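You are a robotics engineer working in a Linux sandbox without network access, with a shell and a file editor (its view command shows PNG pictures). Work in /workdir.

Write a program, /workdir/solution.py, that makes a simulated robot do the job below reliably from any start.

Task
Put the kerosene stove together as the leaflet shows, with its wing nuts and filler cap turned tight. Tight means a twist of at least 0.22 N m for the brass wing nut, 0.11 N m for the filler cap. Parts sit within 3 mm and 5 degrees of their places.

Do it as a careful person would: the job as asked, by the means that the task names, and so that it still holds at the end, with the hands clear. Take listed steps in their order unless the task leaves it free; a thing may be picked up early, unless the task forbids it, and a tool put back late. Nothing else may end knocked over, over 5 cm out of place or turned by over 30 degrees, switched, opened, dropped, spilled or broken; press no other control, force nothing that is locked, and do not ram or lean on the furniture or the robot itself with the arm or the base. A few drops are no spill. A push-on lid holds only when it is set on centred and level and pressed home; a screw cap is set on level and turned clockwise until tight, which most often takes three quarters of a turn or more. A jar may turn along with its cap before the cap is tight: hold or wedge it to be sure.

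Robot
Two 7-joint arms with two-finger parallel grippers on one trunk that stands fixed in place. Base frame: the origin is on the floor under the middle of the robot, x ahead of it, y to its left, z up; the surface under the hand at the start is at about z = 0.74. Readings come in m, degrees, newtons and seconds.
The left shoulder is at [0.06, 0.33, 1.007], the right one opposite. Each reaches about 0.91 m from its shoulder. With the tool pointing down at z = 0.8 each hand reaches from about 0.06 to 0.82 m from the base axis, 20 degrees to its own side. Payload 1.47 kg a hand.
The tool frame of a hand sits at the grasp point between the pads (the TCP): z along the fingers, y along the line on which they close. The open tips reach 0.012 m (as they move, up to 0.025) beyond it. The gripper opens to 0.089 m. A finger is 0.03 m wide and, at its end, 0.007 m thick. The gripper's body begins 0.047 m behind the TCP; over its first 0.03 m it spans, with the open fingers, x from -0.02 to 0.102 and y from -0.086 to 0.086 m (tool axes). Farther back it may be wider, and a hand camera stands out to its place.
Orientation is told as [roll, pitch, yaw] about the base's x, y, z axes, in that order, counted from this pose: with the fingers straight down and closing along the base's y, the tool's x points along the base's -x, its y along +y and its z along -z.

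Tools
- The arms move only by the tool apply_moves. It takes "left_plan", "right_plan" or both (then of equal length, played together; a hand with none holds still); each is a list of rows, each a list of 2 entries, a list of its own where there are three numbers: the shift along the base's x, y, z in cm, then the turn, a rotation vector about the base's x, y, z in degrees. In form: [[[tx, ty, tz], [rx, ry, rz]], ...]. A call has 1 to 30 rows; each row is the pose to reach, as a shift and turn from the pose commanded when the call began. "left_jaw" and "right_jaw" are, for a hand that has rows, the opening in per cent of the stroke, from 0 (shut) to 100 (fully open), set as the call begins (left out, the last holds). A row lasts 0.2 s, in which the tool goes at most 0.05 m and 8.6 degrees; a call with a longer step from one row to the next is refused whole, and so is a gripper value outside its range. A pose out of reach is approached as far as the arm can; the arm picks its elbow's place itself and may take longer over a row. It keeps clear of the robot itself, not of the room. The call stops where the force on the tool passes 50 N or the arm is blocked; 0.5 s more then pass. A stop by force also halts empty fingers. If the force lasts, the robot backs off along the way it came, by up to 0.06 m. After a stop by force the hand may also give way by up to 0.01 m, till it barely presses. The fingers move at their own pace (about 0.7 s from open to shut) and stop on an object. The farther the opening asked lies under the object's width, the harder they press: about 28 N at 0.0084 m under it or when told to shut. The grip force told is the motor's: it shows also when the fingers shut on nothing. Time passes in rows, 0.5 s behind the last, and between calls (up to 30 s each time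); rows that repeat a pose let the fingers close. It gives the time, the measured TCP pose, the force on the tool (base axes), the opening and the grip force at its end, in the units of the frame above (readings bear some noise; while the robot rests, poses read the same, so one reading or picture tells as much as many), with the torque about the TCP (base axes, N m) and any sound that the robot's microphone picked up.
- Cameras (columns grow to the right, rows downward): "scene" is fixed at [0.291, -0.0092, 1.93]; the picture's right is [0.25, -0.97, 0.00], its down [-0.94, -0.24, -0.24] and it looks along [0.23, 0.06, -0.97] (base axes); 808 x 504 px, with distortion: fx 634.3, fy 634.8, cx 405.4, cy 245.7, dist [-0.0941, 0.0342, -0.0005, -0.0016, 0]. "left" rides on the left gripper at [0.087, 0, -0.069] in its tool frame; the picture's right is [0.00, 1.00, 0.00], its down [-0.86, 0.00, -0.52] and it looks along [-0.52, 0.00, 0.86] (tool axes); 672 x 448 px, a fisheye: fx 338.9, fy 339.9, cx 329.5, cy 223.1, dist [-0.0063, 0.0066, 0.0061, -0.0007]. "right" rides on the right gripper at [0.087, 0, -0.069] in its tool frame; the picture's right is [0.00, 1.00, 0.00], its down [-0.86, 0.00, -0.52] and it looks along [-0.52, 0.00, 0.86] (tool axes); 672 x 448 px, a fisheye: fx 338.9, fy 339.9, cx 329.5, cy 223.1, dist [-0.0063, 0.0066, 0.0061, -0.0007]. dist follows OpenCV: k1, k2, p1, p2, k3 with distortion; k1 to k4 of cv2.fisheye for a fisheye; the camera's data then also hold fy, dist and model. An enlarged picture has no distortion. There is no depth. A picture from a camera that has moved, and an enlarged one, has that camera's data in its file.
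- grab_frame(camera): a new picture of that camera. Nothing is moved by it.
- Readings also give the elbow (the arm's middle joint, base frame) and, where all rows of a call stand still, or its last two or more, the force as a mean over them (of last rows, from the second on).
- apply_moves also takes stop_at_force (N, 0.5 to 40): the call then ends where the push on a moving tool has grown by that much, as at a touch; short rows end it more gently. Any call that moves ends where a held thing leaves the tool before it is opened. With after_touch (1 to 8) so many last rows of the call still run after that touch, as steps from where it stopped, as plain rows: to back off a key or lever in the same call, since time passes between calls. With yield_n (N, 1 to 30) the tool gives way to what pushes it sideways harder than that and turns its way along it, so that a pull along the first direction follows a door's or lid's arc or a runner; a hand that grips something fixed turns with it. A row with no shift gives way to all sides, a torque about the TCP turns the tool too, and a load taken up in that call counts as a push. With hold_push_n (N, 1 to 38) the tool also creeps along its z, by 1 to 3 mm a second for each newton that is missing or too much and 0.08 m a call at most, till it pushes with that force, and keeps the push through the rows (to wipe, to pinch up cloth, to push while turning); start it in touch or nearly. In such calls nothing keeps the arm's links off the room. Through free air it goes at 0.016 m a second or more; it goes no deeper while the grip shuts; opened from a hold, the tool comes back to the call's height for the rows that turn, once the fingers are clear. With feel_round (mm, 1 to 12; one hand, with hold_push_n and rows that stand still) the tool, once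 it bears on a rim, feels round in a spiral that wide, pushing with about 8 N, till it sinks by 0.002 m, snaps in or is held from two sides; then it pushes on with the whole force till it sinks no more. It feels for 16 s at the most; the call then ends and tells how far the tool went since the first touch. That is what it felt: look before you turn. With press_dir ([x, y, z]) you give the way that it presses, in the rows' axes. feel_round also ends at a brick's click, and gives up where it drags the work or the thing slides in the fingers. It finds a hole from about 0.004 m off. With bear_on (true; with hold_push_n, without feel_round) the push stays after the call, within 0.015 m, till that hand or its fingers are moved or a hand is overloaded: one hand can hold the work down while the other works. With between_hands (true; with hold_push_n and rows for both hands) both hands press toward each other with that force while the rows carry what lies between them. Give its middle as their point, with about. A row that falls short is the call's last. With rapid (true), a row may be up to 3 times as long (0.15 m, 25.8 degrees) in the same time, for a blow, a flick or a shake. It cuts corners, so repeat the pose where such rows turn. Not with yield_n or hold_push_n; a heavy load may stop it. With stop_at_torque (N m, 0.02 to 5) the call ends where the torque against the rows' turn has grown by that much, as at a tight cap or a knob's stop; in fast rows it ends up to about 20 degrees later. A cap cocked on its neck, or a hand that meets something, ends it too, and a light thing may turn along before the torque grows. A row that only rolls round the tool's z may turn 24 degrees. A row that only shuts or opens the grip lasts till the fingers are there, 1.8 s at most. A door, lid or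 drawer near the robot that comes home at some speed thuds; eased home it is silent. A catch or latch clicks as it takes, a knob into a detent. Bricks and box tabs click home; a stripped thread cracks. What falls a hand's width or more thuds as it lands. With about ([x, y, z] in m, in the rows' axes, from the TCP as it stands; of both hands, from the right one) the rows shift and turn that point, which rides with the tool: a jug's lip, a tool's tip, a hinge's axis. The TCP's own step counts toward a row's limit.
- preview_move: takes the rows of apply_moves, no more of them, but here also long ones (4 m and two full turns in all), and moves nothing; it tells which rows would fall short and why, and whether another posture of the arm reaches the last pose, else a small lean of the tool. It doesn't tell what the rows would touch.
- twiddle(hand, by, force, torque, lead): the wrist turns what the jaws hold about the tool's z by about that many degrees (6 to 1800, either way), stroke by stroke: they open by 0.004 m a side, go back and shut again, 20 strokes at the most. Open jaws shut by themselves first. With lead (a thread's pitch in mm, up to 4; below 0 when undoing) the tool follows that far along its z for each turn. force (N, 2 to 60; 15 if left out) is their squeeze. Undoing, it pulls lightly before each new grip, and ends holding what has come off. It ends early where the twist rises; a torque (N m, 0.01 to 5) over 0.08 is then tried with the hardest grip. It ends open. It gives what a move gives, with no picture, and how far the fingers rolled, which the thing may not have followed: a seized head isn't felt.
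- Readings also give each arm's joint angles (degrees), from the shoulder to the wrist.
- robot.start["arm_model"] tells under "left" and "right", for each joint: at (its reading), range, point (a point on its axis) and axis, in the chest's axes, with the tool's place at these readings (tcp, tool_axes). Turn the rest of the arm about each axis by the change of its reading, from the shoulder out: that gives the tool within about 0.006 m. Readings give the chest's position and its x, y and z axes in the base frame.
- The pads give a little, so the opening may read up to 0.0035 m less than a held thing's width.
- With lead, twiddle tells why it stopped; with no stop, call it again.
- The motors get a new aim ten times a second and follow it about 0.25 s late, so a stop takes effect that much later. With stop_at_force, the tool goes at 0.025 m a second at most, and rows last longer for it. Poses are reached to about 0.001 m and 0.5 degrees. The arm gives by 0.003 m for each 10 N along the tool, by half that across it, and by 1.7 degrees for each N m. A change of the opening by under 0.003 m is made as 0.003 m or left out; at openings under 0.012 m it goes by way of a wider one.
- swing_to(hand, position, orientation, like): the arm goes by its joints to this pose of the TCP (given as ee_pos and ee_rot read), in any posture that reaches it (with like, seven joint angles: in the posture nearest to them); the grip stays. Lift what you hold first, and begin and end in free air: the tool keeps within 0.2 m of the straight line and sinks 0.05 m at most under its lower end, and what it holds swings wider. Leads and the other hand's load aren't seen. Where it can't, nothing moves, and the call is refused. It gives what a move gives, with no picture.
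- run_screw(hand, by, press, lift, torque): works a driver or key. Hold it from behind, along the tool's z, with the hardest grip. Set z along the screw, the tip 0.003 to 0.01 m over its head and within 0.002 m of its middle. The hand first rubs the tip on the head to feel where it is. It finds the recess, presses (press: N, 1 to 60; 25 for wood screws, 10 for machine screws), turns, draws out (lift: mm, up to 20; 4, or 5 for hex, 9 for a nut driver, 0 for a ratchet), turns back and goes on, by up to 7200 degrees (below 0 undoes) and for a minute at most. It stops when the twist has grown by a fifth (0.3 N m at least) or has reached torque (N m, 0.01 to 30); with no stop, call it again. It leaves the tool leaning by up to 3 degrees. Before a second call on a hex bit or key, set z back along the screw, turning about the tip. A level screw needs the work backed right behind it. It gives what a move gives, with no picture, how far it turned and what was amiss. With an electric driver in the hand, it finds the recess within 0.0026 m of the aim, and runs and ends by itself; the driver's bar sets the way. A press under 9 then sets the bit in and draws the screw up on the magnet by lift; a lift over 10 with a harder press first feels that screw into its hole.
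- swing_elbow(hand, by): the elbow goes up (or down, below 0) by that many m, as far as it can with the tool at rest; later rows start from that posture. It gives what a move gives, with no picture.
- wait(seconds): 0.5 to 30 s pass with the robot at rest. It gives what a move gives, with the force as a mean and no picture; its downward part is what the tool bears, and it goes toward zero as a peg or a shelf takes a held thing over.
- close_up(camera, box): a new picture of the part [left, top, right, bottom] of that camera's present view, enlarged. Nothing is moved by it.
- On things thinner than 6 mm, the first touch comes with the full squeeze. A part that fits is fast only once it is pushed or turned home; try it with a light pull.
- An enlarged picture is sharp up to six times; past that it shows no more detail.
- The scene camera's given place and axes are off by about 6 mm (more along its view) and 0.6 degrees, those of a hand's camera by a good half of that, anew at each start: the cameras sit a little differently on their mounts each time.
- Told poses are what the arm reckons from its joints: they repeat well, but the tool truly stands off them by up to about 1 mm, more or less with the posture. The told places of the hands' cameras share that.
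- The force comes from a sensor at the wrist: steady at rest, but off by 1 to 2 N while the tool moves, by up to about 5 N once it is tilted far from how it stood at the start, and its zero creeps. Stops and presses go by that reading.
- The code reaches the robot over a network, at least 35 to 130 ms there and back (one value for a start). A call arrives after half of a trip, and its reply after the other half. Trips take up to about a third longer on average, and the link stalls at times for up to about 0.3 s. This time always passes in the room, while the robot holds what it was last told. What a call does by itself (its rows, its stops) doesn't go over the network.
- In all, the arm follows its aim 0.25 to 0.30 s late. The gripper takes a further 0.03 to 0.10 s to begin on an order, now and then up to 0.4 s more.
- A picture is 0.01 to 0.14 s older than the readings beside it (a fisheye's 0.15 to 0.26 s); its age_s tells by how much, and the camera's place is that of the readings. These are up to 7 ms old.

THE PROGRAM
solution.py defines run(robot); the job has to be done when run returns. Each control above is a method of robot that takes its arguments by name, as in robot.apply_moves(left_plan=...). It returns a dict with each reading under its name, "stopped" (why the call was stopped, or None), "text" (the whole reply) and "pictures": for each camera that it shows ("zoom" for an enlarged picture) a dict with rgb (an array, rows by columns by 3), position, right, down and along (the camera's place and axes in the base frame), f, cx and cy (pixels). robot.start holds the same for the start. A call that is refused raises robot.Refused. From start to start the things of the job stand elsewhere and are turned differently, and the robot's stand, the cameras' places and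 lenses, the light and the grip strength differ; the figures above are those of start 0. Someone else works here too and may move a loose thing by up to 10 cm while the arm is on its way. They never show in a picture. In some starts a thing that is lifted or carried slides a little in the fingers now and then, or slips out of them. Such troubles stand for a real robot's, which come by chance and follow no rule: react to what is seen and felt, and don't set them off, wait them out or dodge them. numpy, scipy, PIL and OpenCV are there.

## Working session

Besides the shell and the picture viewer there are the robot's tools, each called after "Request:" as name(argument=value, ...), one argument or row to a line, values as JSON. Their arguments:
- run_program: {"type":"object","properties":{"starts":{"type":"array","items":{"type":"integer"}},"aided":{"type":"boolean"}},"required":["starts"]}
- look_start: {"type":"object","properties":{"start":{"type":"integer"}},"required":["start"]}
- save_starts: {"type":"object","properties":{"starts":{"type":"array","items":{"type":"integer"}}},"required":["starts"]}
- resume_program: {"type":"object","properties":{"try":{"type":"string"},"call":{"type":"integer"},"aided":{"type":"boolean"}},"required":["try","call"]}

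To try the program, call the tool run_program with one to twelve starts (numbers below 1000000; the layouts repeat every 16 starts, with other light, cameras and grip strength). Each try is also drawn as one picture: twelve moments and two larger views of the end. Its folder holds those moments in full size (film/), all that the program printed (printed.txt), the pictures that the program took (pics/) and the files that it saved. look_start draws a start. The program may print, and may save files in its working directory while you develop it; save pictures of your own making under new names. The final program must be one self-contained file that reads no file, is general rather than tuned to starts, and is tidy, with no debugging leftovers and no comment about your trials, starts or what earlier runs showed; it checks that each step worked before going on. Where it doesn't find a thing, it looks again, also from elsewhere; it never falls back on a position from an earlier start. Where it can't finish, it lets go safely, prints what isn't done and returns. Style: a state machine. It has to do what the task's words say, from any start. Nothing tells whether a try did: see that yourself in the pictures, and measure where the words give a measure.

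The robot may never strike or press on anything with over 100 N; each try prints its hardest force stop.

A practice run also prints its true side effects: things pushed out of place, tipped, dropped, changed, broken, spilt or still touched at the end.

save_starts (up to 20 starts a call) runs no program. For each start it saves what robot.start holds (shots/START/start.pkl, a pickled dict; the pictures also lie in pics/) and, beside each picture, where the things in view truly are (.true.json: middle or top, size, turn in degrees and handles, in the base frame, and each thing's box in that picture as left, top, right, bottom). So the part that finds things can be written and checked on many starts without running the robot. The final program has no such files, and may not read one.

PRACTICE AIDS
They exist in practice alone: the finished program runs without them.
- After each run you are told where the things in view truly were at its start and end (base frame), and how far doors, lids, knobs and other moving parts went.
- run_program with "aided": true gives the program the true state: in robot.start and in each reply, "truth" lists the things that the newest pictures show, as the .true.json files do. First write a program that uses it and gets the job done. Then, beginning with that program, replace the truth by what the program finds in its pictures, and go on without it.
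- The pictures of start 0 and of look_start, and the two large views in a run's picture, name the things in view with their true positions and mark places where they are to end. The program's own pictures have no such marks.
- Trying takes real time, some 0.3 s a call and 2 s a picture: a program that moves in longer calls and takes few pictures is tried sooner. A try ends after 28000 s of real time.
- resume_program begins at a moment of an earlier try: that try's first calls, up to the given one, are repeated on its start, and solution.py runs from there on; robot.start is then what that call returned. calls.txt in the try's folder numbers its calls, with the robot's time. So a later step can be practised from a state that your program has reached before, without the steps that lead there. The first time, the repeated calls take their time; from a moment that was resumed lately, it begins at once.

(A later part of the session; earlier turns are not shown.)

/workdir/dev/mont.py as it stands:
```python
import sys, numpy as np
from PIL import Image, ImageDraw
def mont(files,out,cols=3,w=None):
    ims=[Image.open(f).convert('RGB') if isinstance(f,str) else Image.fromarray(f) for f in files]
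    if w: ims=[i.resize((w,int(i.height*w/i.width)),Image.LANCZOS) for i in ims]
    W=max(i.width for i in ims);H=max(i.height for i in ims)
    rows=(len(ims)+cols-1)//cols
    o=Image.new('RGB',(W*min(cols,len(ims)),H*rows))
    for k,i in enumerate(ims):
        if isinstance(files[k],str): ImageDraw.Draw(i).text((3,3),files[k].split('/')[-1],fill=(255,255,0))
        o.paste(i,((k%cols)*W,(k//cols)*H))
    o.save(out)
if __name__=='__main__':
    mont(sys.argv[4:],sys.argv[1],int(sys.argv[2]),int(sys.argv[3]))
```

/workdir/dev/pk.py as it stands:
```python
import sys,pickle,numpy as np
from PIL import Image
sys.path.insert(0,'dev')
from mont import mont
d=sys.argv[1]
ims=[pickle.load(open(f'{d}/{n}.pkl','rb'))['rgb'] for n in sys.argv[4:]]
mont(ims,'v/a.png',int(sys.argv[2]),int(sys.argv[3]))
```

View /workdir/v/a.png

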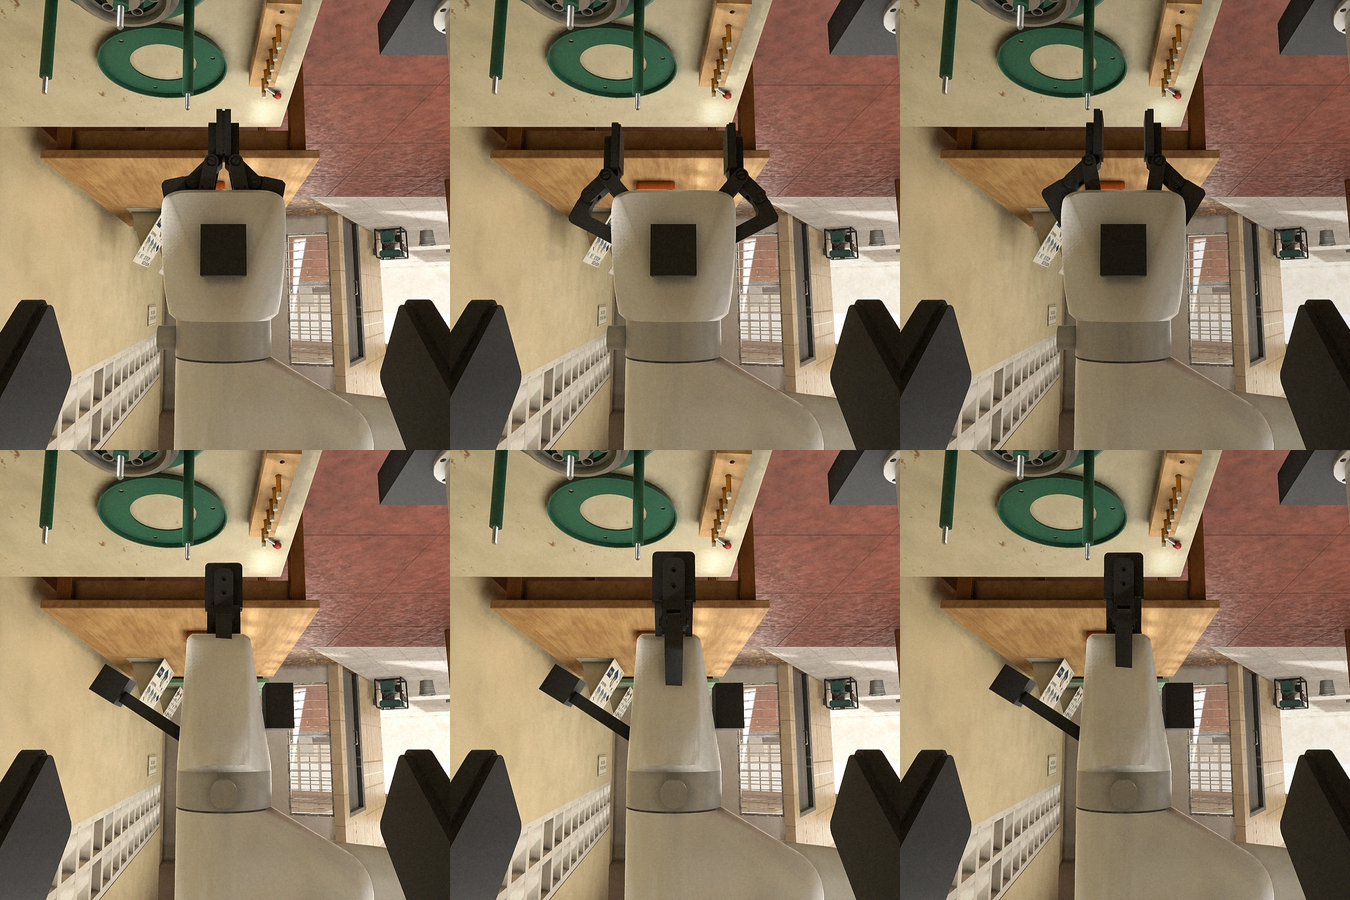

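```bash
cd /workdir; python dev/pk.py runs/012_start0 4 400 plate0 plate1 nut0 nut1 ring0 ring1 spreader0 spreader1 wide1 chim1 dip0 tank0
```

```text
(no output)
```

View /workdir/v/a.png

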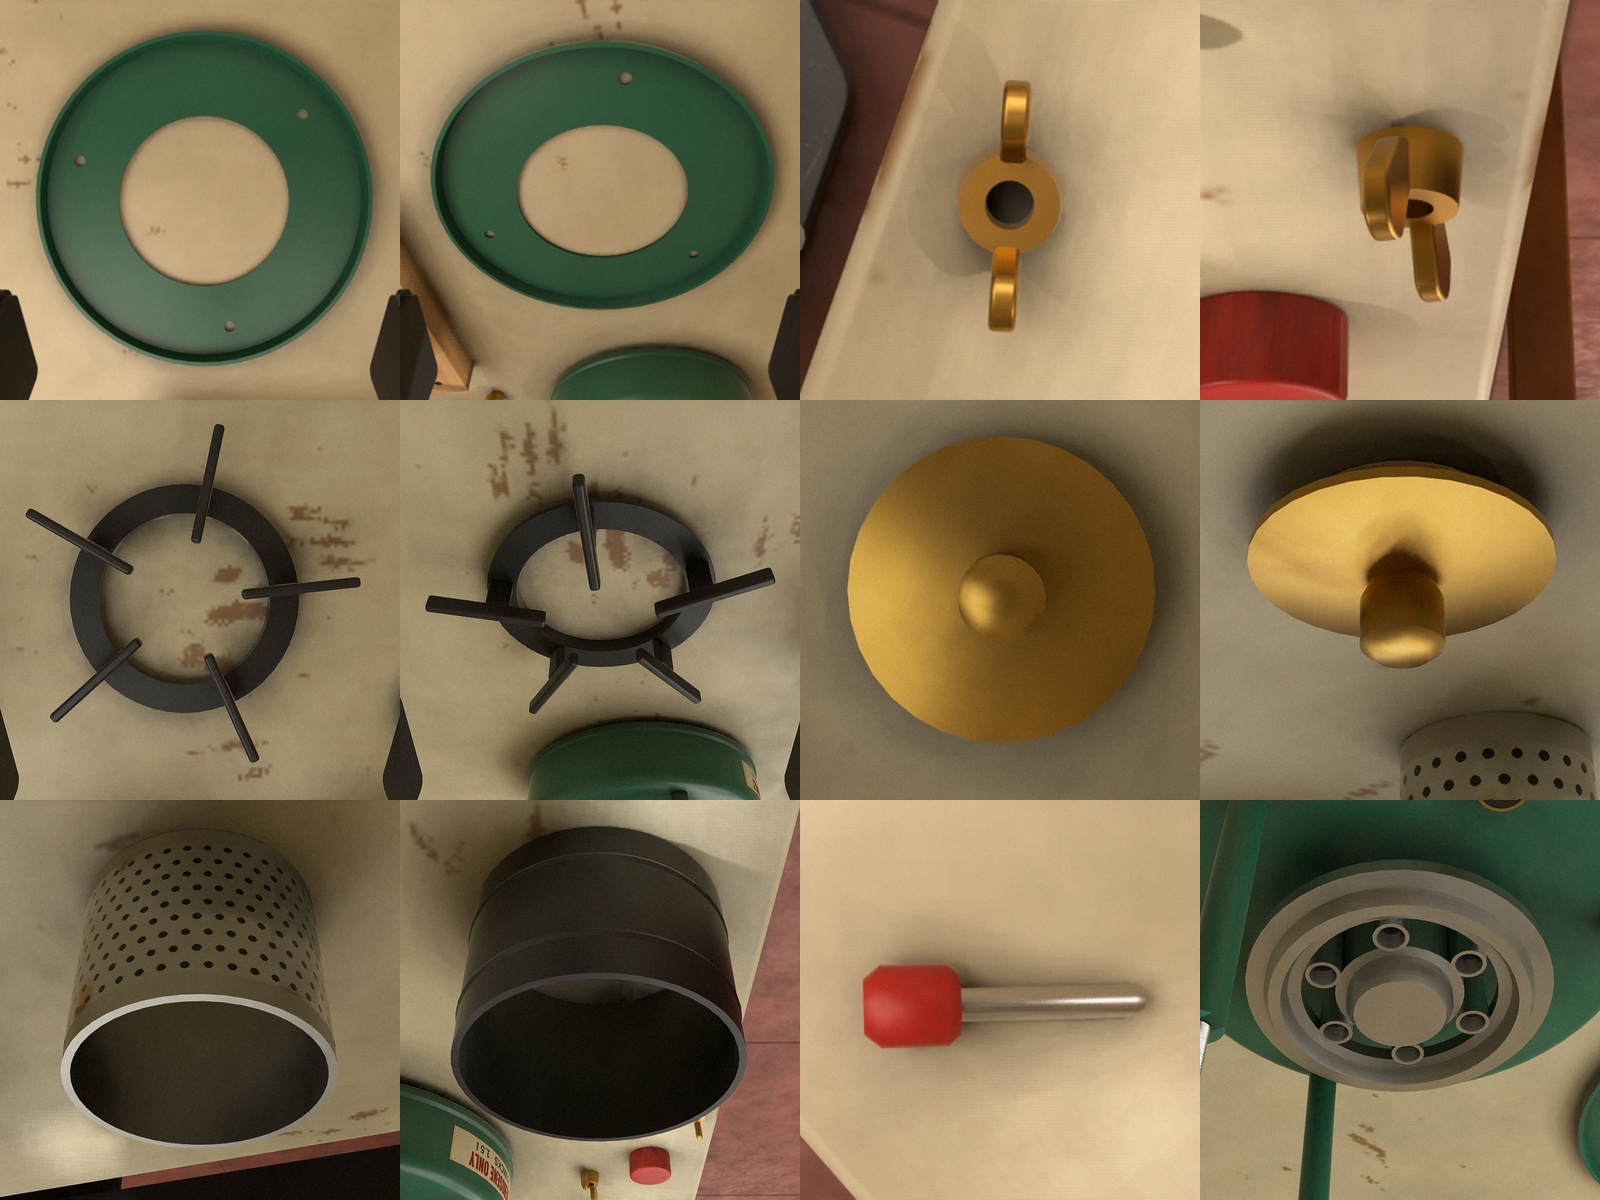

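```bash
mkdir -p /workdir/src; cd /workdir; cat > src/a_geometry.py <<'EOF'
"""Puts the kerosene stove together with a two-armed robot.

The hand cameras find every part by its colour and then fit its edges to a model of it. A small planner
chooses hand, grip and path. A state machine works through the leaflet and checks each step before the next.
Lengths are in metres (in the shape tables in millimetres), angles in degrees, poses are 4 x 4 matrices.
"""
import itertools
import math
from dataclasses import dataclass

import cv2
import numpy as np
from scipy.spatial.transform import Rotation

MM = 0.001
TABLE = 0.74


class Trouble(Exception):
    """A step did not work out; the text says why."""


# ---------------------------------------------------------------------------------------------- geometry

def frame(position=(0, 0, 0), roll=0.0, pitch=0.0, yaw=0.0):
    """The pose, or the stack of poses, at a position and turned about the base's x, y and z in that order."""
    angles = np.stack(np.broadcast_arrays(roll, pitch, yaw), -1)
    shape = np.broadcast_shapes(angles.shape, np.shape(position))[:-1]
    pose = np.zeros(shape + (4, 4))
    turns = Rotation.from_euler("xyz", angles.reshape(-1, 3), degrees=True).as_matrix()
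    pose[..., :3, :3] = turns.reshape(angles.shape + (3,))
    pose[..., :3, 3] = position
    pose[..., 3, 3] = 1
    return pose


def twist(vector):
    """The pose that shifts by vector[:3] and turns by the rotation vector vector[3:]."""
    pose = np.eye(4)
    pose[:3, :3] = cv2.Rodrigues(np.radians(np.asarray(vector[3:], float)))[0]
    pose[:3, 3] = vector[:3]
    return pose


def shifted(pose, x=0.0, y=0.0, z=0.0):
    """The pose moved along the base's axes."""
    return frame((x, y, z)) @ pose


def carry(pose, points):
    return points @ np.swapaxes(pose[..., :3, :3], -1, -2) + pose[..., None, :3, 3]


def step_between(start, end):
    """The shift and the rotation vector, in the base's axes, that lead from one pose to another."""
    turn = Rotation.from_matrix(end[..., :3, :3] @ np.swapaxes(start[..., :3, :3], -1, -2))
    return end[..., :3, 3] - start[..., :3, 3], turn.as_rotvec(degrees=True)


def length(vectors):
    return np.linalg.norm(vectors, axis=-1)


def unit(vectors):
    return vectors / np.maximum(length(vectors), 1e-12)[..., None]


def dot(a, b):
    return (a * b).sum(-1)


def wrap(angle, period=360.0):
    return (angle + period / 2) % period - period / 2


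def bearing(vector):
    return np.degrees(np.arctan2(vector[..., 1], vector[..., 0]))


def polar(radius, angle):
    return radius * math.cos(math.radians(angle)), radius * math.sin(math.radians(angle))


def lean(pose):
    """The angle between a pose's z axis and the base's."""
    return math.degrees(math.acos(np.clip(pose[2, 2], -1, 1)))


inverse = np.linalg.inv
FINGERS_DOWN = frame(pitch=180)


def span(low, high, step):
    return np.linspace(low, high, max(2, math.ceil(abs(high - low) / step) + 1))


class Tube:
    """An upright hollow or solid cylinder."""

    def __init__(self, outer, inner, low, high, at=(0, 0)):
        self.outer, self.inner, self.low, self.high = np.array([outer, inner, low, high]) * MM
        self.at = np.array(at) * MM

    def distance(self, points):
        radius = np.hypot(points[..., 0] - self.at[0], points[..., 1] - self.at[1])
        across = np.maximum(radius - self.outer, self.inner - radius) if self.inner else radius - self.outer
        along = np.maximum(points[..., 2] - self.high, self.low - points[..., 2])
        return np.hypot(np.maximum(across, 0), np.maximum(along, 0)) + np.minimum(np.maximum(across, along), 0)

    def hides(self, points, rays, reach):
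        """Whether the rays that leave the points meet the tube within their reach."""
        flat, way = points[:, :2] - self.at, rays[:, :2]
        square = np.maximum(dot(way, way), 1e-12)
        nearest = -dot(flat, way) / square
        miss = dot(flat, flat) - nearest ** 2 * square
        outer = np.sqrt(np.maximum((self.outer - 0.3 * MM) ** 2 - miss, 0) / square)
        inner = np.sqrt(np.maximum((self.inner + 0.3 * MM) ** 2 - miss, 0) / square) * (self.inner > 0)
        rise = np.where(np.abs(rays[:, 2]) < 1e-9, 1e-9, rays[:, 2])
        levels = (np.array([[self.low + 0.2 * MM], [self.high - 0.2 * MM]]) - points[:, 2]) / rise
        first, last = np.maximum(levels.min(0), MM), np.minimum(levels.max(0), reach)
        return ((np.minimum(last, nearest - inner) > np.maximum(first, nearest - outer))
                | (np.minimum(last, nearest + outer) > np.maximum(first, nearest + inner)))

    def skin(self, step):
        rings = [(self.outer, z) for z in span(self.low, self.high, step)]
        rings += [(r, z) for r in span(self.inner, self.outer, step)[:-1] for z in (self.low, self.high)]
        return np.array([(*(self.at + polar(r, angle)), z) for r, z in rings
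                         for angle in np.linspace(0, 360, int(6.3 * r / step) + 6, endpoint=False)])


class Box:
    """A box given by its extents, turned about z."""

    def __init__(self, xs, ys, zs, yaw=0):
        extents = np.sort(np.array([xs, ys, zs]) * MM)
        self.half = (extents[:, 1] - extents[:, 0]) / 2
        self.pose = frame(yaw=yaw) @ frame(extents.mean(1))

    def local(self, points):
        return (points - self.pose[:3, 3]) @ self.pose[:3, :3]

    def distance(self, points):
        beyond = np.abs(self.local(points)) - self.half
        return length(np.maximum(beyond, 0)) + np.minimum(beyond.max(-1), 0)

    def hides(self, points, rays, reach):
        start, way = self.local(points), rays @ self.pose[:3, :3]
        way = np.where(np.abs(way) < 1e-9, 1e-9, way)
        walls = np.stack([(sign * (self.half - 0.3 * MM) - start) / way for sign in (-1, 1)])
        return np.minimum(walls.max(0).min(1), reach) > np.maximum(walls.min(0).max(1), MM)

    def skin(self, step):
        grid = np.array(list(itertools.product(*(span(-half, half, step) for half in self.half))))
        return carry(self.pose, grid[(np.abs(grid) > self.half - 1e-9).any(1)])


def circle(radius, z, at=(0, 0)):
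    """An edge, as sample points with their tangents."""
    angles = np.linspace(0, 2 * np.pi, int(16 + 1.2 * radius), endpoint=False)
    cos, sin = np.cos(angles), np.sin(angles)
    points = np.stack([at[0] + radius * cos, at[1] + radius * sin, z + 0 * cos], 1) * MM
    return np.hstack([points, np.stack([-sin, cos, 0 * cos], 1)])


def polyline(*corners, yaw=0, step=3.0):
    """An edge, as sample points with their tangents."""
    corners = carry(frame(yaw=yaw), np.array(corners, float))
    return np.array([np.r_[(a + (b - a) * share) * MM, unit(b - a)] for a, b in zip(corners, corners[1:])
                     for count in [math.ceil(length(b - a) / step)] for share in (np.arange(count) + 0.5) / count])


class Flank:
    """The side of a cylinder or cone, whose outline depends on where it is seen from."""

    def __init__(self, radii, heights, at=(0, 0)):
        shares = np.linspace(0, 1, 4 + int(abs(heights[1] - heights[0]) / 4))[:, None]
        self.radii = (radii[0] + (radii[1] - radii[0]) * shares) * MM
        self.heights = (heights[0] + (heights[1] - heights[0]) * shares) * MM
        self.slope = (radii[1] - radii[0]) / (heights[1] - heights[0])
        self.at = np.array(at) * MM

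    def outline(self, eye):
        offset = eye[:2] - self.at
        cosine = (self.radii[0, 0] + self.slope * (eye[2] - self.heights[0, 0])) / max(length(offset), 1e-9)
        if abs(cosine) > 0.9:
            return np.zeros((0, 6))
        edges = []
        for side in (-1, 1):
            out = np.array(polar(1, bearing(offset) + side * math.degrees(math.acos(cosine))))
            tangent = np.tile(unit(np.r_[self.slope * out, 1]), (len(self.radii), 1))
            edges.append(np.hstack([self.at + self.radii * out, self.heights, tangent]))
        return np.vstack(edges)


class Shape:
    """Solids, for what a thing fills and hides, and edges, for what a camera sees of it."""

    def __init__(self, solids, edges=(), flanks=(), step=7 * MM):
        self.solids, self.flanks = solids, flanks
        self.edges = np.vstack([np.zeros((0, 6)), *edges])
        self.skin = np.vstack([solid.skin(step) for solid in solids])
        self.radius = length(self.skin[:, :2]).max()
        self.bounds = self.skin.min(0), self.skin.max(0)


@dataclass(eq=False)
class Thing:
    kind: str
    shape: Shape
    pose: np.ndarray

    @property
    def position(self):
        return self.pose[:3, 3]

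    def at(self, pose):
        return Thing(self.kind, self.shape, pose)

    def distance(self, points, within=0.05):
        """How far the points are from the thing, told up to a limit."""
        local = (points - self.position) @ self.pose[:3, :3]
        near = ((local > self.shape.bounds[0] - within) & (local < self.shape.bounds[1] + within)).all(-1)
        distances = np.full(near.shape, within)
        if near.any():
            local = local[near]
            distances[near] = np.minimum(within, np.min([solid.distance(local) for solid in self.shape.solids], 0))
        return distances

    def hides(self, points, eye):
        local = carry(inverse(self.pose), np.vstack([eye, points]))
        rays = local[0] - local[1:]
        return np.any([solid.hides(local[1:], unit(rays), length(rays)) for solid in self.shape.solids], 0)
EOF
cat > src/b_parts.py <<'EOF'


# ------------------------------------------------------------------------------------------------- parts

WICK_TUBES = [polar(34, angle) for angle in range(0, 360, 60)]
POSTS = [polar(96, angle) for angle in (90, 210, 330)]
NECK = polar(93, -90)
GAUGE_TUBE = polar(94.5, 30)
RACK_HOLES = [(32 * index, 0) for index in range(-3, 4)]
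BARS = range(0, 360, 72)


def sleeve(outer, height):
    return Shape([Tube(outer, outer - 3, 0, height)],
                 [circle(outer, height), circle(outer - 3, height), circle(outer, 0)],
                 [Flank((outer, outer), (4, height - 4))])


def wing(yaw):
    profile = [(5.5, 9), (7.5, 15), (10, 17.5), (13, 18), (16, 16.5), (17, 13), (15, 8.5), (7.5, 3)]
    return [polyline(*[(x, y, z) for x, z in profile], yaw=yaw, step=1.5) for y in (-1.7, 1.7)]


SHAPES = {
    "tank": Shape(
        [Tube(114, 0, 0, 60), Tube(36, 0, 60, 91), Tube(64, 41, 91, 98.2), Tube(53.9, 48.8, 98, 106.2),
         Tube(27, 0, 91, 98.2), Tube(19, 0, 98, 110.2), Tube(10.4, 8.7, 60, 76.2, NECK),
         Tube(6.6, 4.4, 60, 84.2, GAUGE_TUBE)]
        + [Tube(7.3, 5.3, 60, 101.2, at) for at in WICK_TUBES]
        + [tube for at in POSTS for tube in (Tube(7, 0, 60, 190, at), Tube(3, 0, 190, 211, at))],
        [circle(19, 110.2), circle(22.05, 98.2), circle(27, 98.2), circle(41, 98.2), circle(48.8, 106.2),
         circle(53.9, 106.2), circle(64, 98.2)]
        + [circle(radius, 101.2, at) for at in WICK_TUBES for radius in (5.3, 7.3)]
        + [circle(radius, 76.2, NECK) for radius in (8.7, 10.4)]
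        + [circle(radius, 84.2, GAUGE_TUBE) for radius in (4.4, 6.6)]
        + [edge for at in POSTS for edge in (circle(7, 190, at), circle(2.2, 211, at))],
        [flank for at in POSTS for flank in (Flank((7, 7), (110, 186), at), Flank((3, 3), (193, 209), at))]),
    "rack": Shape(
        [Box((-112, 112), (-20, 20), (0, 30))],
        [polyline((-112, -20, 30), (112, -20, 30), (112, 20, 30), (-112, 20, 30), (-112, -20, 30), step=5)]
        + [circle(5, 30, at) for at in RACK_HOLES]),
    "wick": Shape([Tube(4, 0, 0, 60)], [circle(4, 60), circle(4, 51), circle(4, 0)], [Flank((4, 4), (2, 58))]),
    "dipstick": Shape(
        [Tube(3, 0, 0, 33.5), Tube(7.5, 0, 33.5, 51)],
        [circle(1.5, 0), circle(5.5, 51), circle(5.5, 33.5)],
        [Flank((3, 3), (3, 32)), Flank((7.5, 7.5), (36.5, 48))], step=4 * MM),
    "cap": Shape([Tube(15.2, 0, 0, 17)], [circle(15.2, 0), circle(15, 16.8)], [Flank((15.2, 15.2), (2, 14))]),
    "narrow sleeve": sleeve(26, 68),
    "wide sleeve": sleeve(46, 78),
    "chimney": sleeve(60, 84),
    "spreader": Shape([Tube(22, 0, 0, 6), Tube(28, 0, 6, 9), Tube(7.5, 0, 9, 28)],
                      [circle(28, 9), circle(28, 6)], [Flank((7.5, 7.5), (16, 25))]),
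    "plate": Shape(
        [Tube(120.5, 62.2, 0, 2.5), Tube(120.5, 117.5, 0, 12)],
        [circle(120.5, 12), circle(117.5, 12), circle(120.5, 0), circle(62.2, 2.5)]
        + [circle(4, 2.5, at) for at in POSTS]),
    "nut": Shape(
        [Tube(7, 3.15, 0, 9), Box((6, 17), (-1.7, 1.7), (7, 17)), Box((6, 17), (-1.7, 1.7), (7, 17), 180)],
        [circle(7.5, 0), circle(6.5, 9), circle(3.15, 9), *wing(0), *wing(180)],
        [Flank((7.4, 6.6), (1, 8))], step=4 * MM),
    "pan ring": Shape(
        [Tube(60, 54, 0, 6), Tube(72, 54, 6, 10)]
        + [box for yaw in BARS for box in (Box((34, 101), (-3, 3), (29, 41), yaw),
                                           Box((56, 70), (-3, 3), (10, 29), yaw))],
        [circle(72, 10), circle(54, 10)]
        + [polyline((36, y, z), (99, y, z), yaw=yaw, step=5) for yaw in BARS for y in (-3, 3) for z in (29, 41)]),
}


def fingertip(opening):
    """How far the fingertips reach beyond the TCP; the fingers swing on links."""
    return math.sqrt(0.055 ** 2 - (0.035465 - (0.089 - opening) / 2) ** 2) - 0.030039


def hand_shape(opening, shapes={}):
    """The hand with its camera, in the tool frame."""
    half, tip = round(opening / 2 / MM, 1), round(fingertip(opening) / MM, 1)
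    if half not in shapes:
        fingers = [box for side in (-1, 1) for box in (
            Box((-15, 15), (side * half, side * (half + 7)), (tip - 42, tip)),
            Box((-11, 11), (side * (half + 7), side * (half + 13.5)), (tip - 42, tip - 9)),
            Box((-15, 15), (side * (half - 10), side * (half + 19)), (tip - 58, tip - 38)),
            Box((-8, 8), (side * half, side * min(half + 50, 87)), (-95, tip - 52)))]
        body = [Box((-28, 32), (-51, 51), (-150, -45)), Box((-58, -28), (-20, 20), (-120, -80)),
                Box((92, 112), (-18, 18), (-102, -62)), Box((70, 92), (-18, 18), (-102, -74)),
                Box((30, 80), (-5, 5), (-135, -100)), Tube(48, 0, -290, -150)]
        shape = Shape(fingers + body, step=22 * MM)
        shape.skin = np.vstack([shape.skin] + [box.skin(6 * MM) for box in fingers[0::4] + fingers[1::4]])
        shape.solids = fingers + body[:1]
        shapes[half] = shape
    return shapes[half]
EOF
cat > src/c_vision.py <<'EOF'


# ------------------------------------------------------------------------------------------------ vision

class View:
    """A picture, with the pose of its camera and of the hand that carries it."""

    def __init__(self, picture, mount, hand):
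        axes = np.array([picture["right"], picture["down"], picture["along"]]).T
        self.told = frame(picture["position"])
        self.told[:3, :3] = Rotation.from_matrix(axes).as_matrix()
        self.pose = self.told @ mount
        self.hand = hand
        self.focal = np.array([picture["f"], picture.get("fy", picture["f"])])
        self.centre = np.array([picture["cx"], picture["cy"]])
        self.fisheye = np.array(picture["dist"]) if picture.get("model") == "fisheye" else None
        self.rgb = picture["rgb"]
        self.size = np.array(self.rgb.shape[1::-1])
        self.tones = cv2.GaussianBlur(np.sqrt(self.rgb.astype(np.float32) / 255), (0, 0), 0.8)

    @property
    def eye(self):
        return self.pose[:3, 3]

    def pixels(self, seen):
        """Where points given in the camera's frame lie in the picture."""
        if self.fisheye is None:
            return seen[..., :2] / np.maximum(seen[..., 2:], 1e-6) * self.focal + self.centre
        aside = np.maximum(length(seen[..., :2]), 1e-12)
        angle = np.arctan2(aside, seen[..., 2])
        angle = angle * np.polyval([*self.fisheye[::-1], 1], np.minimum(angle, 1.3) ** 2)
        return seen[..., :2] * (angle / aside)[..., None] * self.focal + self.centre

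    def project(self, points):
        return self.pixels((points - self.eye) @ self.pose[:3, :3])

    def inside(self, pixels, border=2):
        return ((pixels > border) & (pixels < self.size - 1 - border)).all(-1)

    @staticmethod
    def sample(image, pixels):
        return cv2.remap(image, pixels.astype(np.float32), None, cv2.INTER_LINEAR)

    def visible_edges(self, thing, others):
        """The thing's edge points and tangents, in its own frame, that nothing hides from this camera."""
        eye = carry(inverse(thing.pose), self.eye[None])[0]
        edges = np.vstack([thing.shape.edges] + [flank.outline(eye) for flank in thing.shape.flanks])
        edges = edges[self.inside(self.project(carry(thing.pose, edges[:, :3])))]
        for blocker in (thing, self.hand, *others):
            edges = edges[~blocker.hides(carry(thing.pose, edges[:, :3]), self.eye)]
        return edges

    def trace(self, placed, edges, reach):
        """Looks across each edge point, up to reach to either side, for the picture's own edge."""
        seen = carry(placed, edges[:, :3])
        pixels = self.pixels(seen)
        along = unit(self.pixels(carry(placed, edges[:, :3] + 0.1 * MM * edges[:, 3:])) - pixels)
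        normals = along[:, ::-1] * (1, -1)
        scale = self.focal[0] / np.median(length(seen))
        wide = max(2.0, reach * scale)
        steps = np.arange(-math.ceil(wide) - 1.5, math.ceil(wide) + 1.6, 0.5)
        lines = pixels[:, None] + steps[:, None] * normals[:, None]
        profile = sum(self.sample(self.tones, lines + aside * along[:, None]) for aside in (-1.5, 0, 1.5)) / 3
        contrast, steps = length(profile[:, 4:] - profile[:, :-4]), steps[2:-2]
        before, here, after = contrast[:, :-2], contrast[:, 1:-1], contrast[:, 2:]
        peaks = np.where((here > before) & (here >= after), np.sqrt(here), 0)
        best = np.arange(len(edges)), np.argmax(peaks * np.exp(-(steps[1:-1] / wide) ** 2), 1)
        bend = np.minimum(before[best] - 2 * here[best] + after[best], -1e-6)
        offsets = steps[1:-1][best[1]] + 0.25 * (before[best] - after[best]) / bend
        found = (peaks[best] ** 2 > 0.025) & self.inside(pixels, wide + 3)
        return pixels + offsets[:, None] * normals, normals, found, scale


@dataclass
class Match:
    """How well a fitted model lies on the picture: the share and the number of its edge points that do."""
    share: float
    count: int


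def solve(thing, views, others, place, spread, reaches):
    """Fits parameters so that the thing's edges fall on those of the views.

    place(x) gives the thing's pose in each camera's frame, spread how far each parameter may be from zero,
    reaches how far from the model an edge is looked for in each round.
    """
    spread = np.array(spread, float)
    x = np.zeros(len(spread))
    match = Match(0.0, 0)
    for reach in reaches:
        traced, total = [], 0
        for index, (view, placed) in enumerate(zip(views, place(x * spread))):
            edges = view.visible_edges(thing.at(view.pose @ placed), others)
            if len(edges):
                pixels, normals, found, scale = view.trace(placed, edges, reach)
                noise = max(0.5, 0.15 * MM * scale)
                traced.append((index, edges[found, :3], pixels[found], normals[found] / noise))
                total += len(edges)

        def misfit(trial):
            poses = place(trial * spread)
            return np.concatenate([np.zeros(0)] + [dot(views[index].pixels(carry(poses[index], points)) - pixels, normals)
                                                   for index, points, pixels, normals in traced])

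        errors = misfit(x)
        slopes = np.stack([(misfit(x + 0.01 * axis) - errors) / 0.01 for axis in np.eye(len(x))], 1)
        change = np.zeros(len(x))
        for tolerance in np.geomspace(max(1.0, 4 * reach / MM), 1.0, 6):
            weights = 0.25 / (1 + ((errors + slopes @ change) / tolerance) ** 2) ** 1.5
            change = -np.linalg.solve(slopes.T * weights @ slopes + np.eye(len(x)), slopes.T * weights @ errors + x)
        x += change
        count = int((np.abs(misfit(x)) < 2).sum())
        match = Match(count / max(total, 1), count)
    return x * spread, match


ON_TABLE = (10 * MM, 10 * MM, 0.1 * MM, 0.05, 0.05, 10)
FINE = np.array([2, 1.2, 0.7, 0.5]) * MM


def fit(thing, views, others=(), spread=ON_TABLE, about=None, reaches=FINE):
    """The thing's pose as the views show it, free by spread along and about the axes of the frame about."""
    about = frame(thing.position) if about is None else about
    rest = inverse(about) @ thing.pose
    cameras = [inverse(view.pose) @ about for view in views]
    x, match = solve(thing, views, others, lambda x: [camera @ twist(x) @ rest for camera in cameras],
                     spread, reaches)
    return about @ twist(x) @ rest, match


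def fit_mount(thing, views, others, mount):
    """The way a hand's camera sits on its mount, from views of one thing from several sides."""
    about = frame(thing.position)
    rest = inverse(about) @ thing.pose

    def place(x):
        pose, seat = about @ twist(x[:6]) @ rest, mount @ twist(x[6:12])
        return [inverse(view.told @ seat @ twist(play)) @ pose for view, play in zip(views, x[12:].reshape(-1, 6))]

    spread = [10 * MM, 10 * MM, 0.3 * MM, 0.03, 0.03, 5] + [3 * MM] * 3 + [0.5] * 3
    spread += ([0.2 * MM] * 3 + [0.03] * 3) * len(views)
    x, match = solve(thing, views, others, place, spread, np.array([4, 3, 2, 1.2, 0.7, 0.5]) * MM)
    return about @ twist(x[:6]) @ rest, mount @ twist(x[6:12]), match
EOF
cat > src/d_arm.py <<'EOF'


# -------------------------------------------------------------------------------------------------- arms

STROKE = 0.089
CAMERA = frame((0.087, 0, -0.069), pitch=-31.17) @ frame(yaw=90)


def tool_pose(position, roll=0.0, pitch=0.0, yaw=0.0):
    return frame(position, roll, pitch, yaw) @ FINGERS_DOWN


def tool_angles(pose):
    return Rotation.from_matrix((pose @ FINGERS_DOWN)[..., :3, :3]).as_euler("xyz", degrees=True)


def straight(start, end, step=0.04, turn=8.0):
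    """Poses along the straight way from one pose to another."""
    shift, rotation = step_between(start, end)
    count = max(1, math.ceil(length(shift) / step), math.ceil(length(rotation) / turn))
    poses = np.array([twist(np.r_[0, 0, 0, rotation * (index + 1) / count]) @ start for index in range(count)])
    poses[:, :3, 3] = start[:3, 3] + shift * np.arange(1, count + 1)[:, None] / count
    return poses


class Link:
    """The robot and its newest readings."""

    def __init__(self, robot):
        self.robot, self.readings = robot, dict(robot.start)

    def call(self, control, **arguments):
        try:
            reply = getattr(self.robot, control)(**arguments)
        except self.robot.Refused as refusal:
            raise Trouble(f"{control} was refused: {refusal}") from None
        self.readings.update(reply)
        return reply


class Arm:
    """One arm with its gripper and camera."""

    UPPER, FOREARM, HAND = (0.293, 0.0525), (0.3425, 0.0775), (0.247, 0.076)

    def __init__(self, link, side):
        self.link, self.side = link, side
        self.outward = 1 if side == "left" else -1
        self.shoulder = np.array([0.06, 0.33 * self.outward, 1.007])
        self.aim = self.pose
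        self.mount = np.eye(4)
        self.load = None

    def reading(self, name):
        return np.array(self.link.readings[f"{self.side}_{name}"], float)

    @property
    def pose(self):
        return tool_pose(self.reading("ee_pos"), *self.reading("ee_rot"))

    @property
    def opening(self):
        return float(self.reading("width"))

    def joints(self, poses):
        """The joint angles that give the poses with the elbow straight up, and how much room they leave."""
        across, along = poses[..., :3, 0], poses[..., :3, 2]
        hub = poses[..., :3, 3] - self.HAND[0] * along - self.shoulder
        upper, lower = math.hypot(*self.UPPER), math.hypot(*self.FOREARM)
        kinks = math.atan2(*self.UPPER[::-1]), math.atan2(*self.FOREARM[::-1])
        forearm = unit(hub * (1, 1, 0))
        for _ in range(10):
            offset = unit(forearm - dot(forearm, along)[..., None] * along)
            wrist = hub - self.HAND[1] * offset
            reach, heading = length(wrist), np.arctan2(wrist[..., 1], wrist[..., 0])
            elbow = np.arccos(np.clip((upper ** 2 + lower ** 2 - reach ** 2) / (2 * upper * lower), -1, 1)) - sum(kinks)
            lift = (np.arctan2(length(wrist[..., :2]), wrist[..., 2]) - kinks[0]
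                    - np.arccos(np.clip((upper ** 2 + reach ** 2 - lower ** 2) / (2 * upper * reach), -1, 1)))
            slope = lift + np.pi - elbow
            forearm = np.stack([np.sin(slope) * np.cos(heading), np.sin(slope) * np.sin(heading), np.cos(slope)], -1)
        normal = np.stack([-np.sin(heading), np.cos(heading), 0 * heading], -1)
        hinge = unit(np.cross(forearm, along))
        roll = np.arctan2(dot(np.cross(normal, hinge), forearm), dot(normal, hinge))
        bend = np.arccos(np.clip(dot(forearm, along), -1, 1))
        spin = np.arctan2(dot(np.cross(offset, across), along), dot(offset, across))
        angles = np.degrees(np.stack([heading, lift, 0 * lift, elbow, roll, bend, spin], -1))
        room = np.min([(upper + lower - 0.006 - reach) * 400, (length(wrist[..., :2]) - 0.12) * 400,
                       angles[..., 3] - 6, angles[..., 5] - 12, 110 - np.abs(angles[..., 4]),
                       166 - np.abs(angles[..., 6]), 110 - np.abs(angles[..., 0])], 0)
        return angles * np.where(np.arange(7) % 2, 1, -self.outward), room

    def room(self, poses):
        """Roughly how many degrees the tightest joint has to spare at each pose; below zero it is out of reach."""
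        return self.joints(poses)[1]

    def swept(self, waypoints, step=0.04, turn=8.0):
        """Poses along the way through the waypoints, going round the shoulder and never past the wrist's stop."""
        offset, angles = waypoints[:, :3, 3] - self.shoulder, tool_angles(waypoints)
        spin = wrap(angles[:, 2] - bearing(offset) - 180)
        knots = np.column_stack([bearing(offset), length(offset[:, :2]), offset[:, 2], angles[:, :2], spin])
        shares = np.linspace(0, len(knots) - 1, 60 * len(knots) - 59)
        for _ in range(2):
            heading, radius, height, roll, pitch, spin = (np.interp(shares, range(len(knots)), k) for k in knots.T)
            offset = np.column_stack([radius * np.cos(np.radians(heading)), radius * np.sin(np.radians(heading)), height])
            poses = tool_pose(self.shoulder + offset, roll, pitch, spin + heading + 180)
            shifts, turns = step_between(poses[:-1], poses[1:])
            rows = np.r_[0, np.cumsum(np.maximum(length(shifts) / step, length(turns) / turn) + 1e-9)]
            shares = np.interp(np.linspace(0, rows[-1], math.ceil(rows[-1]) + 1), rows, shares)
        return poses[1:]

    def follow(self, poses, opening=None, **options):
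        """Goes through the poses, one a row; tells why the robot stopped on the way, if it did."""
        poses = np.reshape(poses, (-1, 4, 4))
        if opening is not None:
            options[f"{self.side}_jaw"] = float(np.clip(100 * opening / STROKE, 0, 100))
        while len(poses):
            shifts, turns = step_between(self.aim, poses[:30])
            count = max(1, int(np.argmax(np.r_[length(turns), 180] > 168)))
            rows = [[(100 * shift).tolist(), turn.tolist()] for shift, turn in zip(shifts[:count], turns[:count])]
            stopped = self.link.call("apply_moves", **{f"{self.side}_plan": rows}, **options)["stopped"]
            if stopped:
                self.aim = self.pose
                return stopped
            self.aim, poses = poses[count - 1], poses[count:]
        return None

    def go(self, pose, opening=None, step=0.04, **options):
        return self.follow(straight(self.aim, pose, step), opening, **options)

    def touch(self, pose, force=4.0):
        """Goes slowly toward the pose; tells whether it met something on the way."""
        return bool(self.go(pose, step=5 * MM, stop_at_force=force))

    def set_jaws(self, opening):
        self.follow(self.aim, opening)

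    def settle(self, pose, tolerance=0.35 * MM):
        """Goes to a nearby pose and works off the play of the joints."""
        self.go(pose, step=0.015)
        for _ in range(5):
            shift, turn = step_between(self.pose, pose)
            if length(shift[:2]) < tolerance:
                return
            self.follow(shifted(pose, *0.55 * shift[:2]))
            self.aim = pose

    def swing(self, pose):
        """Goes by the joints to a pose in free air, into the posture with the elbow up."""
        self.link.call("swing_to", hand=self.side, position=pose[:3, 3].tolist(),
                       orientation=tool_angles(pose).tolist(), like=self.joints(pose)[0].tolist())
        self.aim = pose

    def hand(self, pose=None, opening=None):
        shape = hand_shape(self.opening if opening is None else opening)
        return Thing("hand", shape, self.pose if pose is None else pose)

    def look(self, points=None):
        """A picture from the hand's camera: the whole view, or an enlarged one round the points."""
        if points is None:
            picture = self.link.call("grab_frame", camera=self.side)["pictures"][self.side]
            return View(picture, self.mount, self.hand())
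        lens = self.link.robot.start["pictures"][self.side]
        pixels = View(lens, self.mount, None).pixels(carry(inverse(self.pose @ CAMERA @ self.mount), points))
        size = np.array(lens["rgb"].shape[1::-1])
        low, high = np.clip(pixels.min(0) - 8, 0, size), np.clip(pixels.max(0) + 8, 0, size)
        half = np.clip((high - low).max() / 2, 45, size.min() / 2)
        middle = np.clip((low + high) / 2, half, size - half)
        box = [int(value) for value in (*(middle - half), *(middle + half))]
        return View(self.link.call("close_up", camera=self.side, box=box)["pictures"]["zoom"], self.mount, self.hand())
EOF
cat > dev/build.sh <<'EOF'
#!/bin/bash
# build.sh extra.py : library + experiment
cd /workdir
cat src/[a-y]_*.py > dev/lib.py
cat dev/lib.py "$@" > solution.py
EOF
chmod +x dev/build.sh; dev/build.sh; cat > dev/t.py <<'EOF'
import sys; sys.path.insert(0,'dev')
from lib import *
import pickle,time
np.set_printoptions(precision=4,suppress=True,linewidth=150)
class R: pass
for s in (0,1,3):
    r=R(); r.start=pickle.load(open(f'shots/{s}/start.pkl','rb'))
    L=Link(r)
    for side in('left','right'):
        a=Arm(L,side); print(a.joints(a.pose),a.reading('joint angles'))
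        v=View(r.start['pictures'][side],np.eye(4),None); print(step_between(a.pose@CAMERA,v.told))
g=tool_pose((0.6,0.1,0.9),0,-20,170)
t=time.time();P=a.swept(np.array([a.pose,g]));print(len(P),time.time()-t,np.abs(P[-1]-g).max(),[length(k).max() for k in step_between(P[:-1],P[1:])])
print(len(hand_shape(0.02).skin),{k:(len(s.skin),len(s.edges)) for k,s in SHAPES.items()})
print(a.joints(g),g)
EOF
python dev/t.py
```

```text
(array([ -5.3494, -28.2632,   0.    ,  48.9005,   0.    ,  77.1637, 174.6506]), np.float64(-8.650567197301967)) [-40.3 -32.5  27.  130.6  14.4  79.3 160.3]
(array([ 0.0004, -0.0001,  0.0011]), array([0.0102, 0.0058, 0.0441]))
(array([  47.7269,    3.1397,    0.    ,   89.5532,   -0.1415,   86.42  , -132.3641]), np.float64(33.63586838902472)) [  43.7    3.1    4.2   90.5   -0.3   86.4 -132.2]
(array([-0.0008,  0.0003, -0.0001]), array([ 0.0394, -0.0021,  0.0831]))
(array([  19.6473,  -19.6395,    0.    ,   59.3287,    0.0617,   78.8404, -160.3647]), np.float64(5.635288471509625)) [  38.   -20.4  -15.2  120.6   -5.3   79.1 -155.3]
(array([ 0.0003, -0.0002,  0.0007]), array([0.0307, 0.0134, 0.0082]))
(array([  22.3019,  -16.1187,   -0.    ,   58.1226,    0.0567,   74.1109, -157.7136]), np.float64(8.286364776313775)) [  81.8  -26.9  -48.9  121.1  -20.3   78.  -139.5]
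(array([-0.0006,  0.0002,  0.0004]), array([-0.0205,  0.0488, -0.0183]))
(array([-57.3654, -15.1876,   0.    ,  66.205 ,  -0.0547,  81.3085, 122.7429]), np.float64(43.257137141580415)) [-98.9 -19.1  34.6 113.6  10.8  82.3 112.8]
(array([ 0.0004, -0.0001,  0.0005]), array([-0.0028, -0.0277, -0.0267]))
(array([  41.3235,   -7.4273,   -0.    ,   76.6051,   -0.    ,   84.0324, -138.6765]), np.float64(27.323472106549275)) [  37.5   -7.4    3.5  103.4    0.4   84.  -139.1]
(array([-0.0003,  0.0003,  0.0004]), array([-0.0083,  0.0235,  0.0063]))
24 0.0007810592651367188 1.1102230246251565e-16 [np.float64(0.013426824943571766), np.float64(7.9603360713793885)]
1008 {'tank': (6243, 939), 'rack': (766, 260), 'wick': (102, 60), 'dipstick': (248, 61), 'cap': (138, 68), 'narrow sleeve': (371, 137), 'wide sleeve': (699, 209), 'chimney': (894, 260), 'spreader': (412, 98), 'plate': (2316, 627), 'nut': (152, 179), 'pan ring': (1216, 442)}
(array([ 33.3495,  67.8443,   0.    , 157.0915,  13.9824, 103.6707,  44.9428]), np.float64(-19.017527964604895)) [[ 0.9254 -0.1736 -0.3368  0.6   ]
 [-0.1632 -0.9848  0.0594  0.1   ]
 [-0.342   0.     -0.9397  0.9   ]
 [ 0.      0.      0.      1.    ]]
```

```bash
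cd /workdir; python - <<'EOF'
import re
s=open('src/d_arm.py').read()
s=s.replace("np.stack([heading, lift, 0 * lift, elbow, roll, bend, spin], -1)","np.stack([heading, lift, 0 * lift, np.pi - elbow, roll, bend, spin], -1)").replace("angles[..., 3] - 6,","174 - angles[..., 3],")
open('src/d_arm.py','w').write(s)
EOF
cat > dev/e9.py <<'EOF'
import pickle,time
def around(arm,heading,radius,z,pitch=0,spin=0):
    heading*=arm.outward
    return tool_pose((*(arm.shoulder[:2]+polar(radius,heading)),z),0,pitch,heading+180+spin)
def run(robot):
    t0=time.time()
    L=Link(robot); arms=[Arm(L,s) for s in('left','right')]; out=[]
    for a in arms[::-1]: a.swing(around(a,70,0.33,1.10))
    for a in arms:
        for hd,r,pi in ((35,.40,15),(-10,.40,15),(-50,.40,15),(-28,.62,35),(12,.62,35)):
            P=a.swept(np.array([a.aim,around(a,hd,r,1.10,pi)])); 
            st=a.follow(P)
            rep=L.call('grab_frame',camera=a.side)
            print(a.side,st,a.room(P).min().round(),a.reading('joint angles'),a.joints(a.pose)[0].round(),L.readings['time'],time.time()-t0)
            out.append(dict(side=a.side,pic=rep['pictures'][a.side],pose=a.pose,opening=a.opening,truth=rep.get('truth')))
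        a.follow(a.swept(np.array([a.aim,around(a,70,0.33,1.10)])))
    pickle.dump(out,open('survey.pkl','wb'))
EOF
dev/build.sh dev/e9.py
```

```text
(no output)
```

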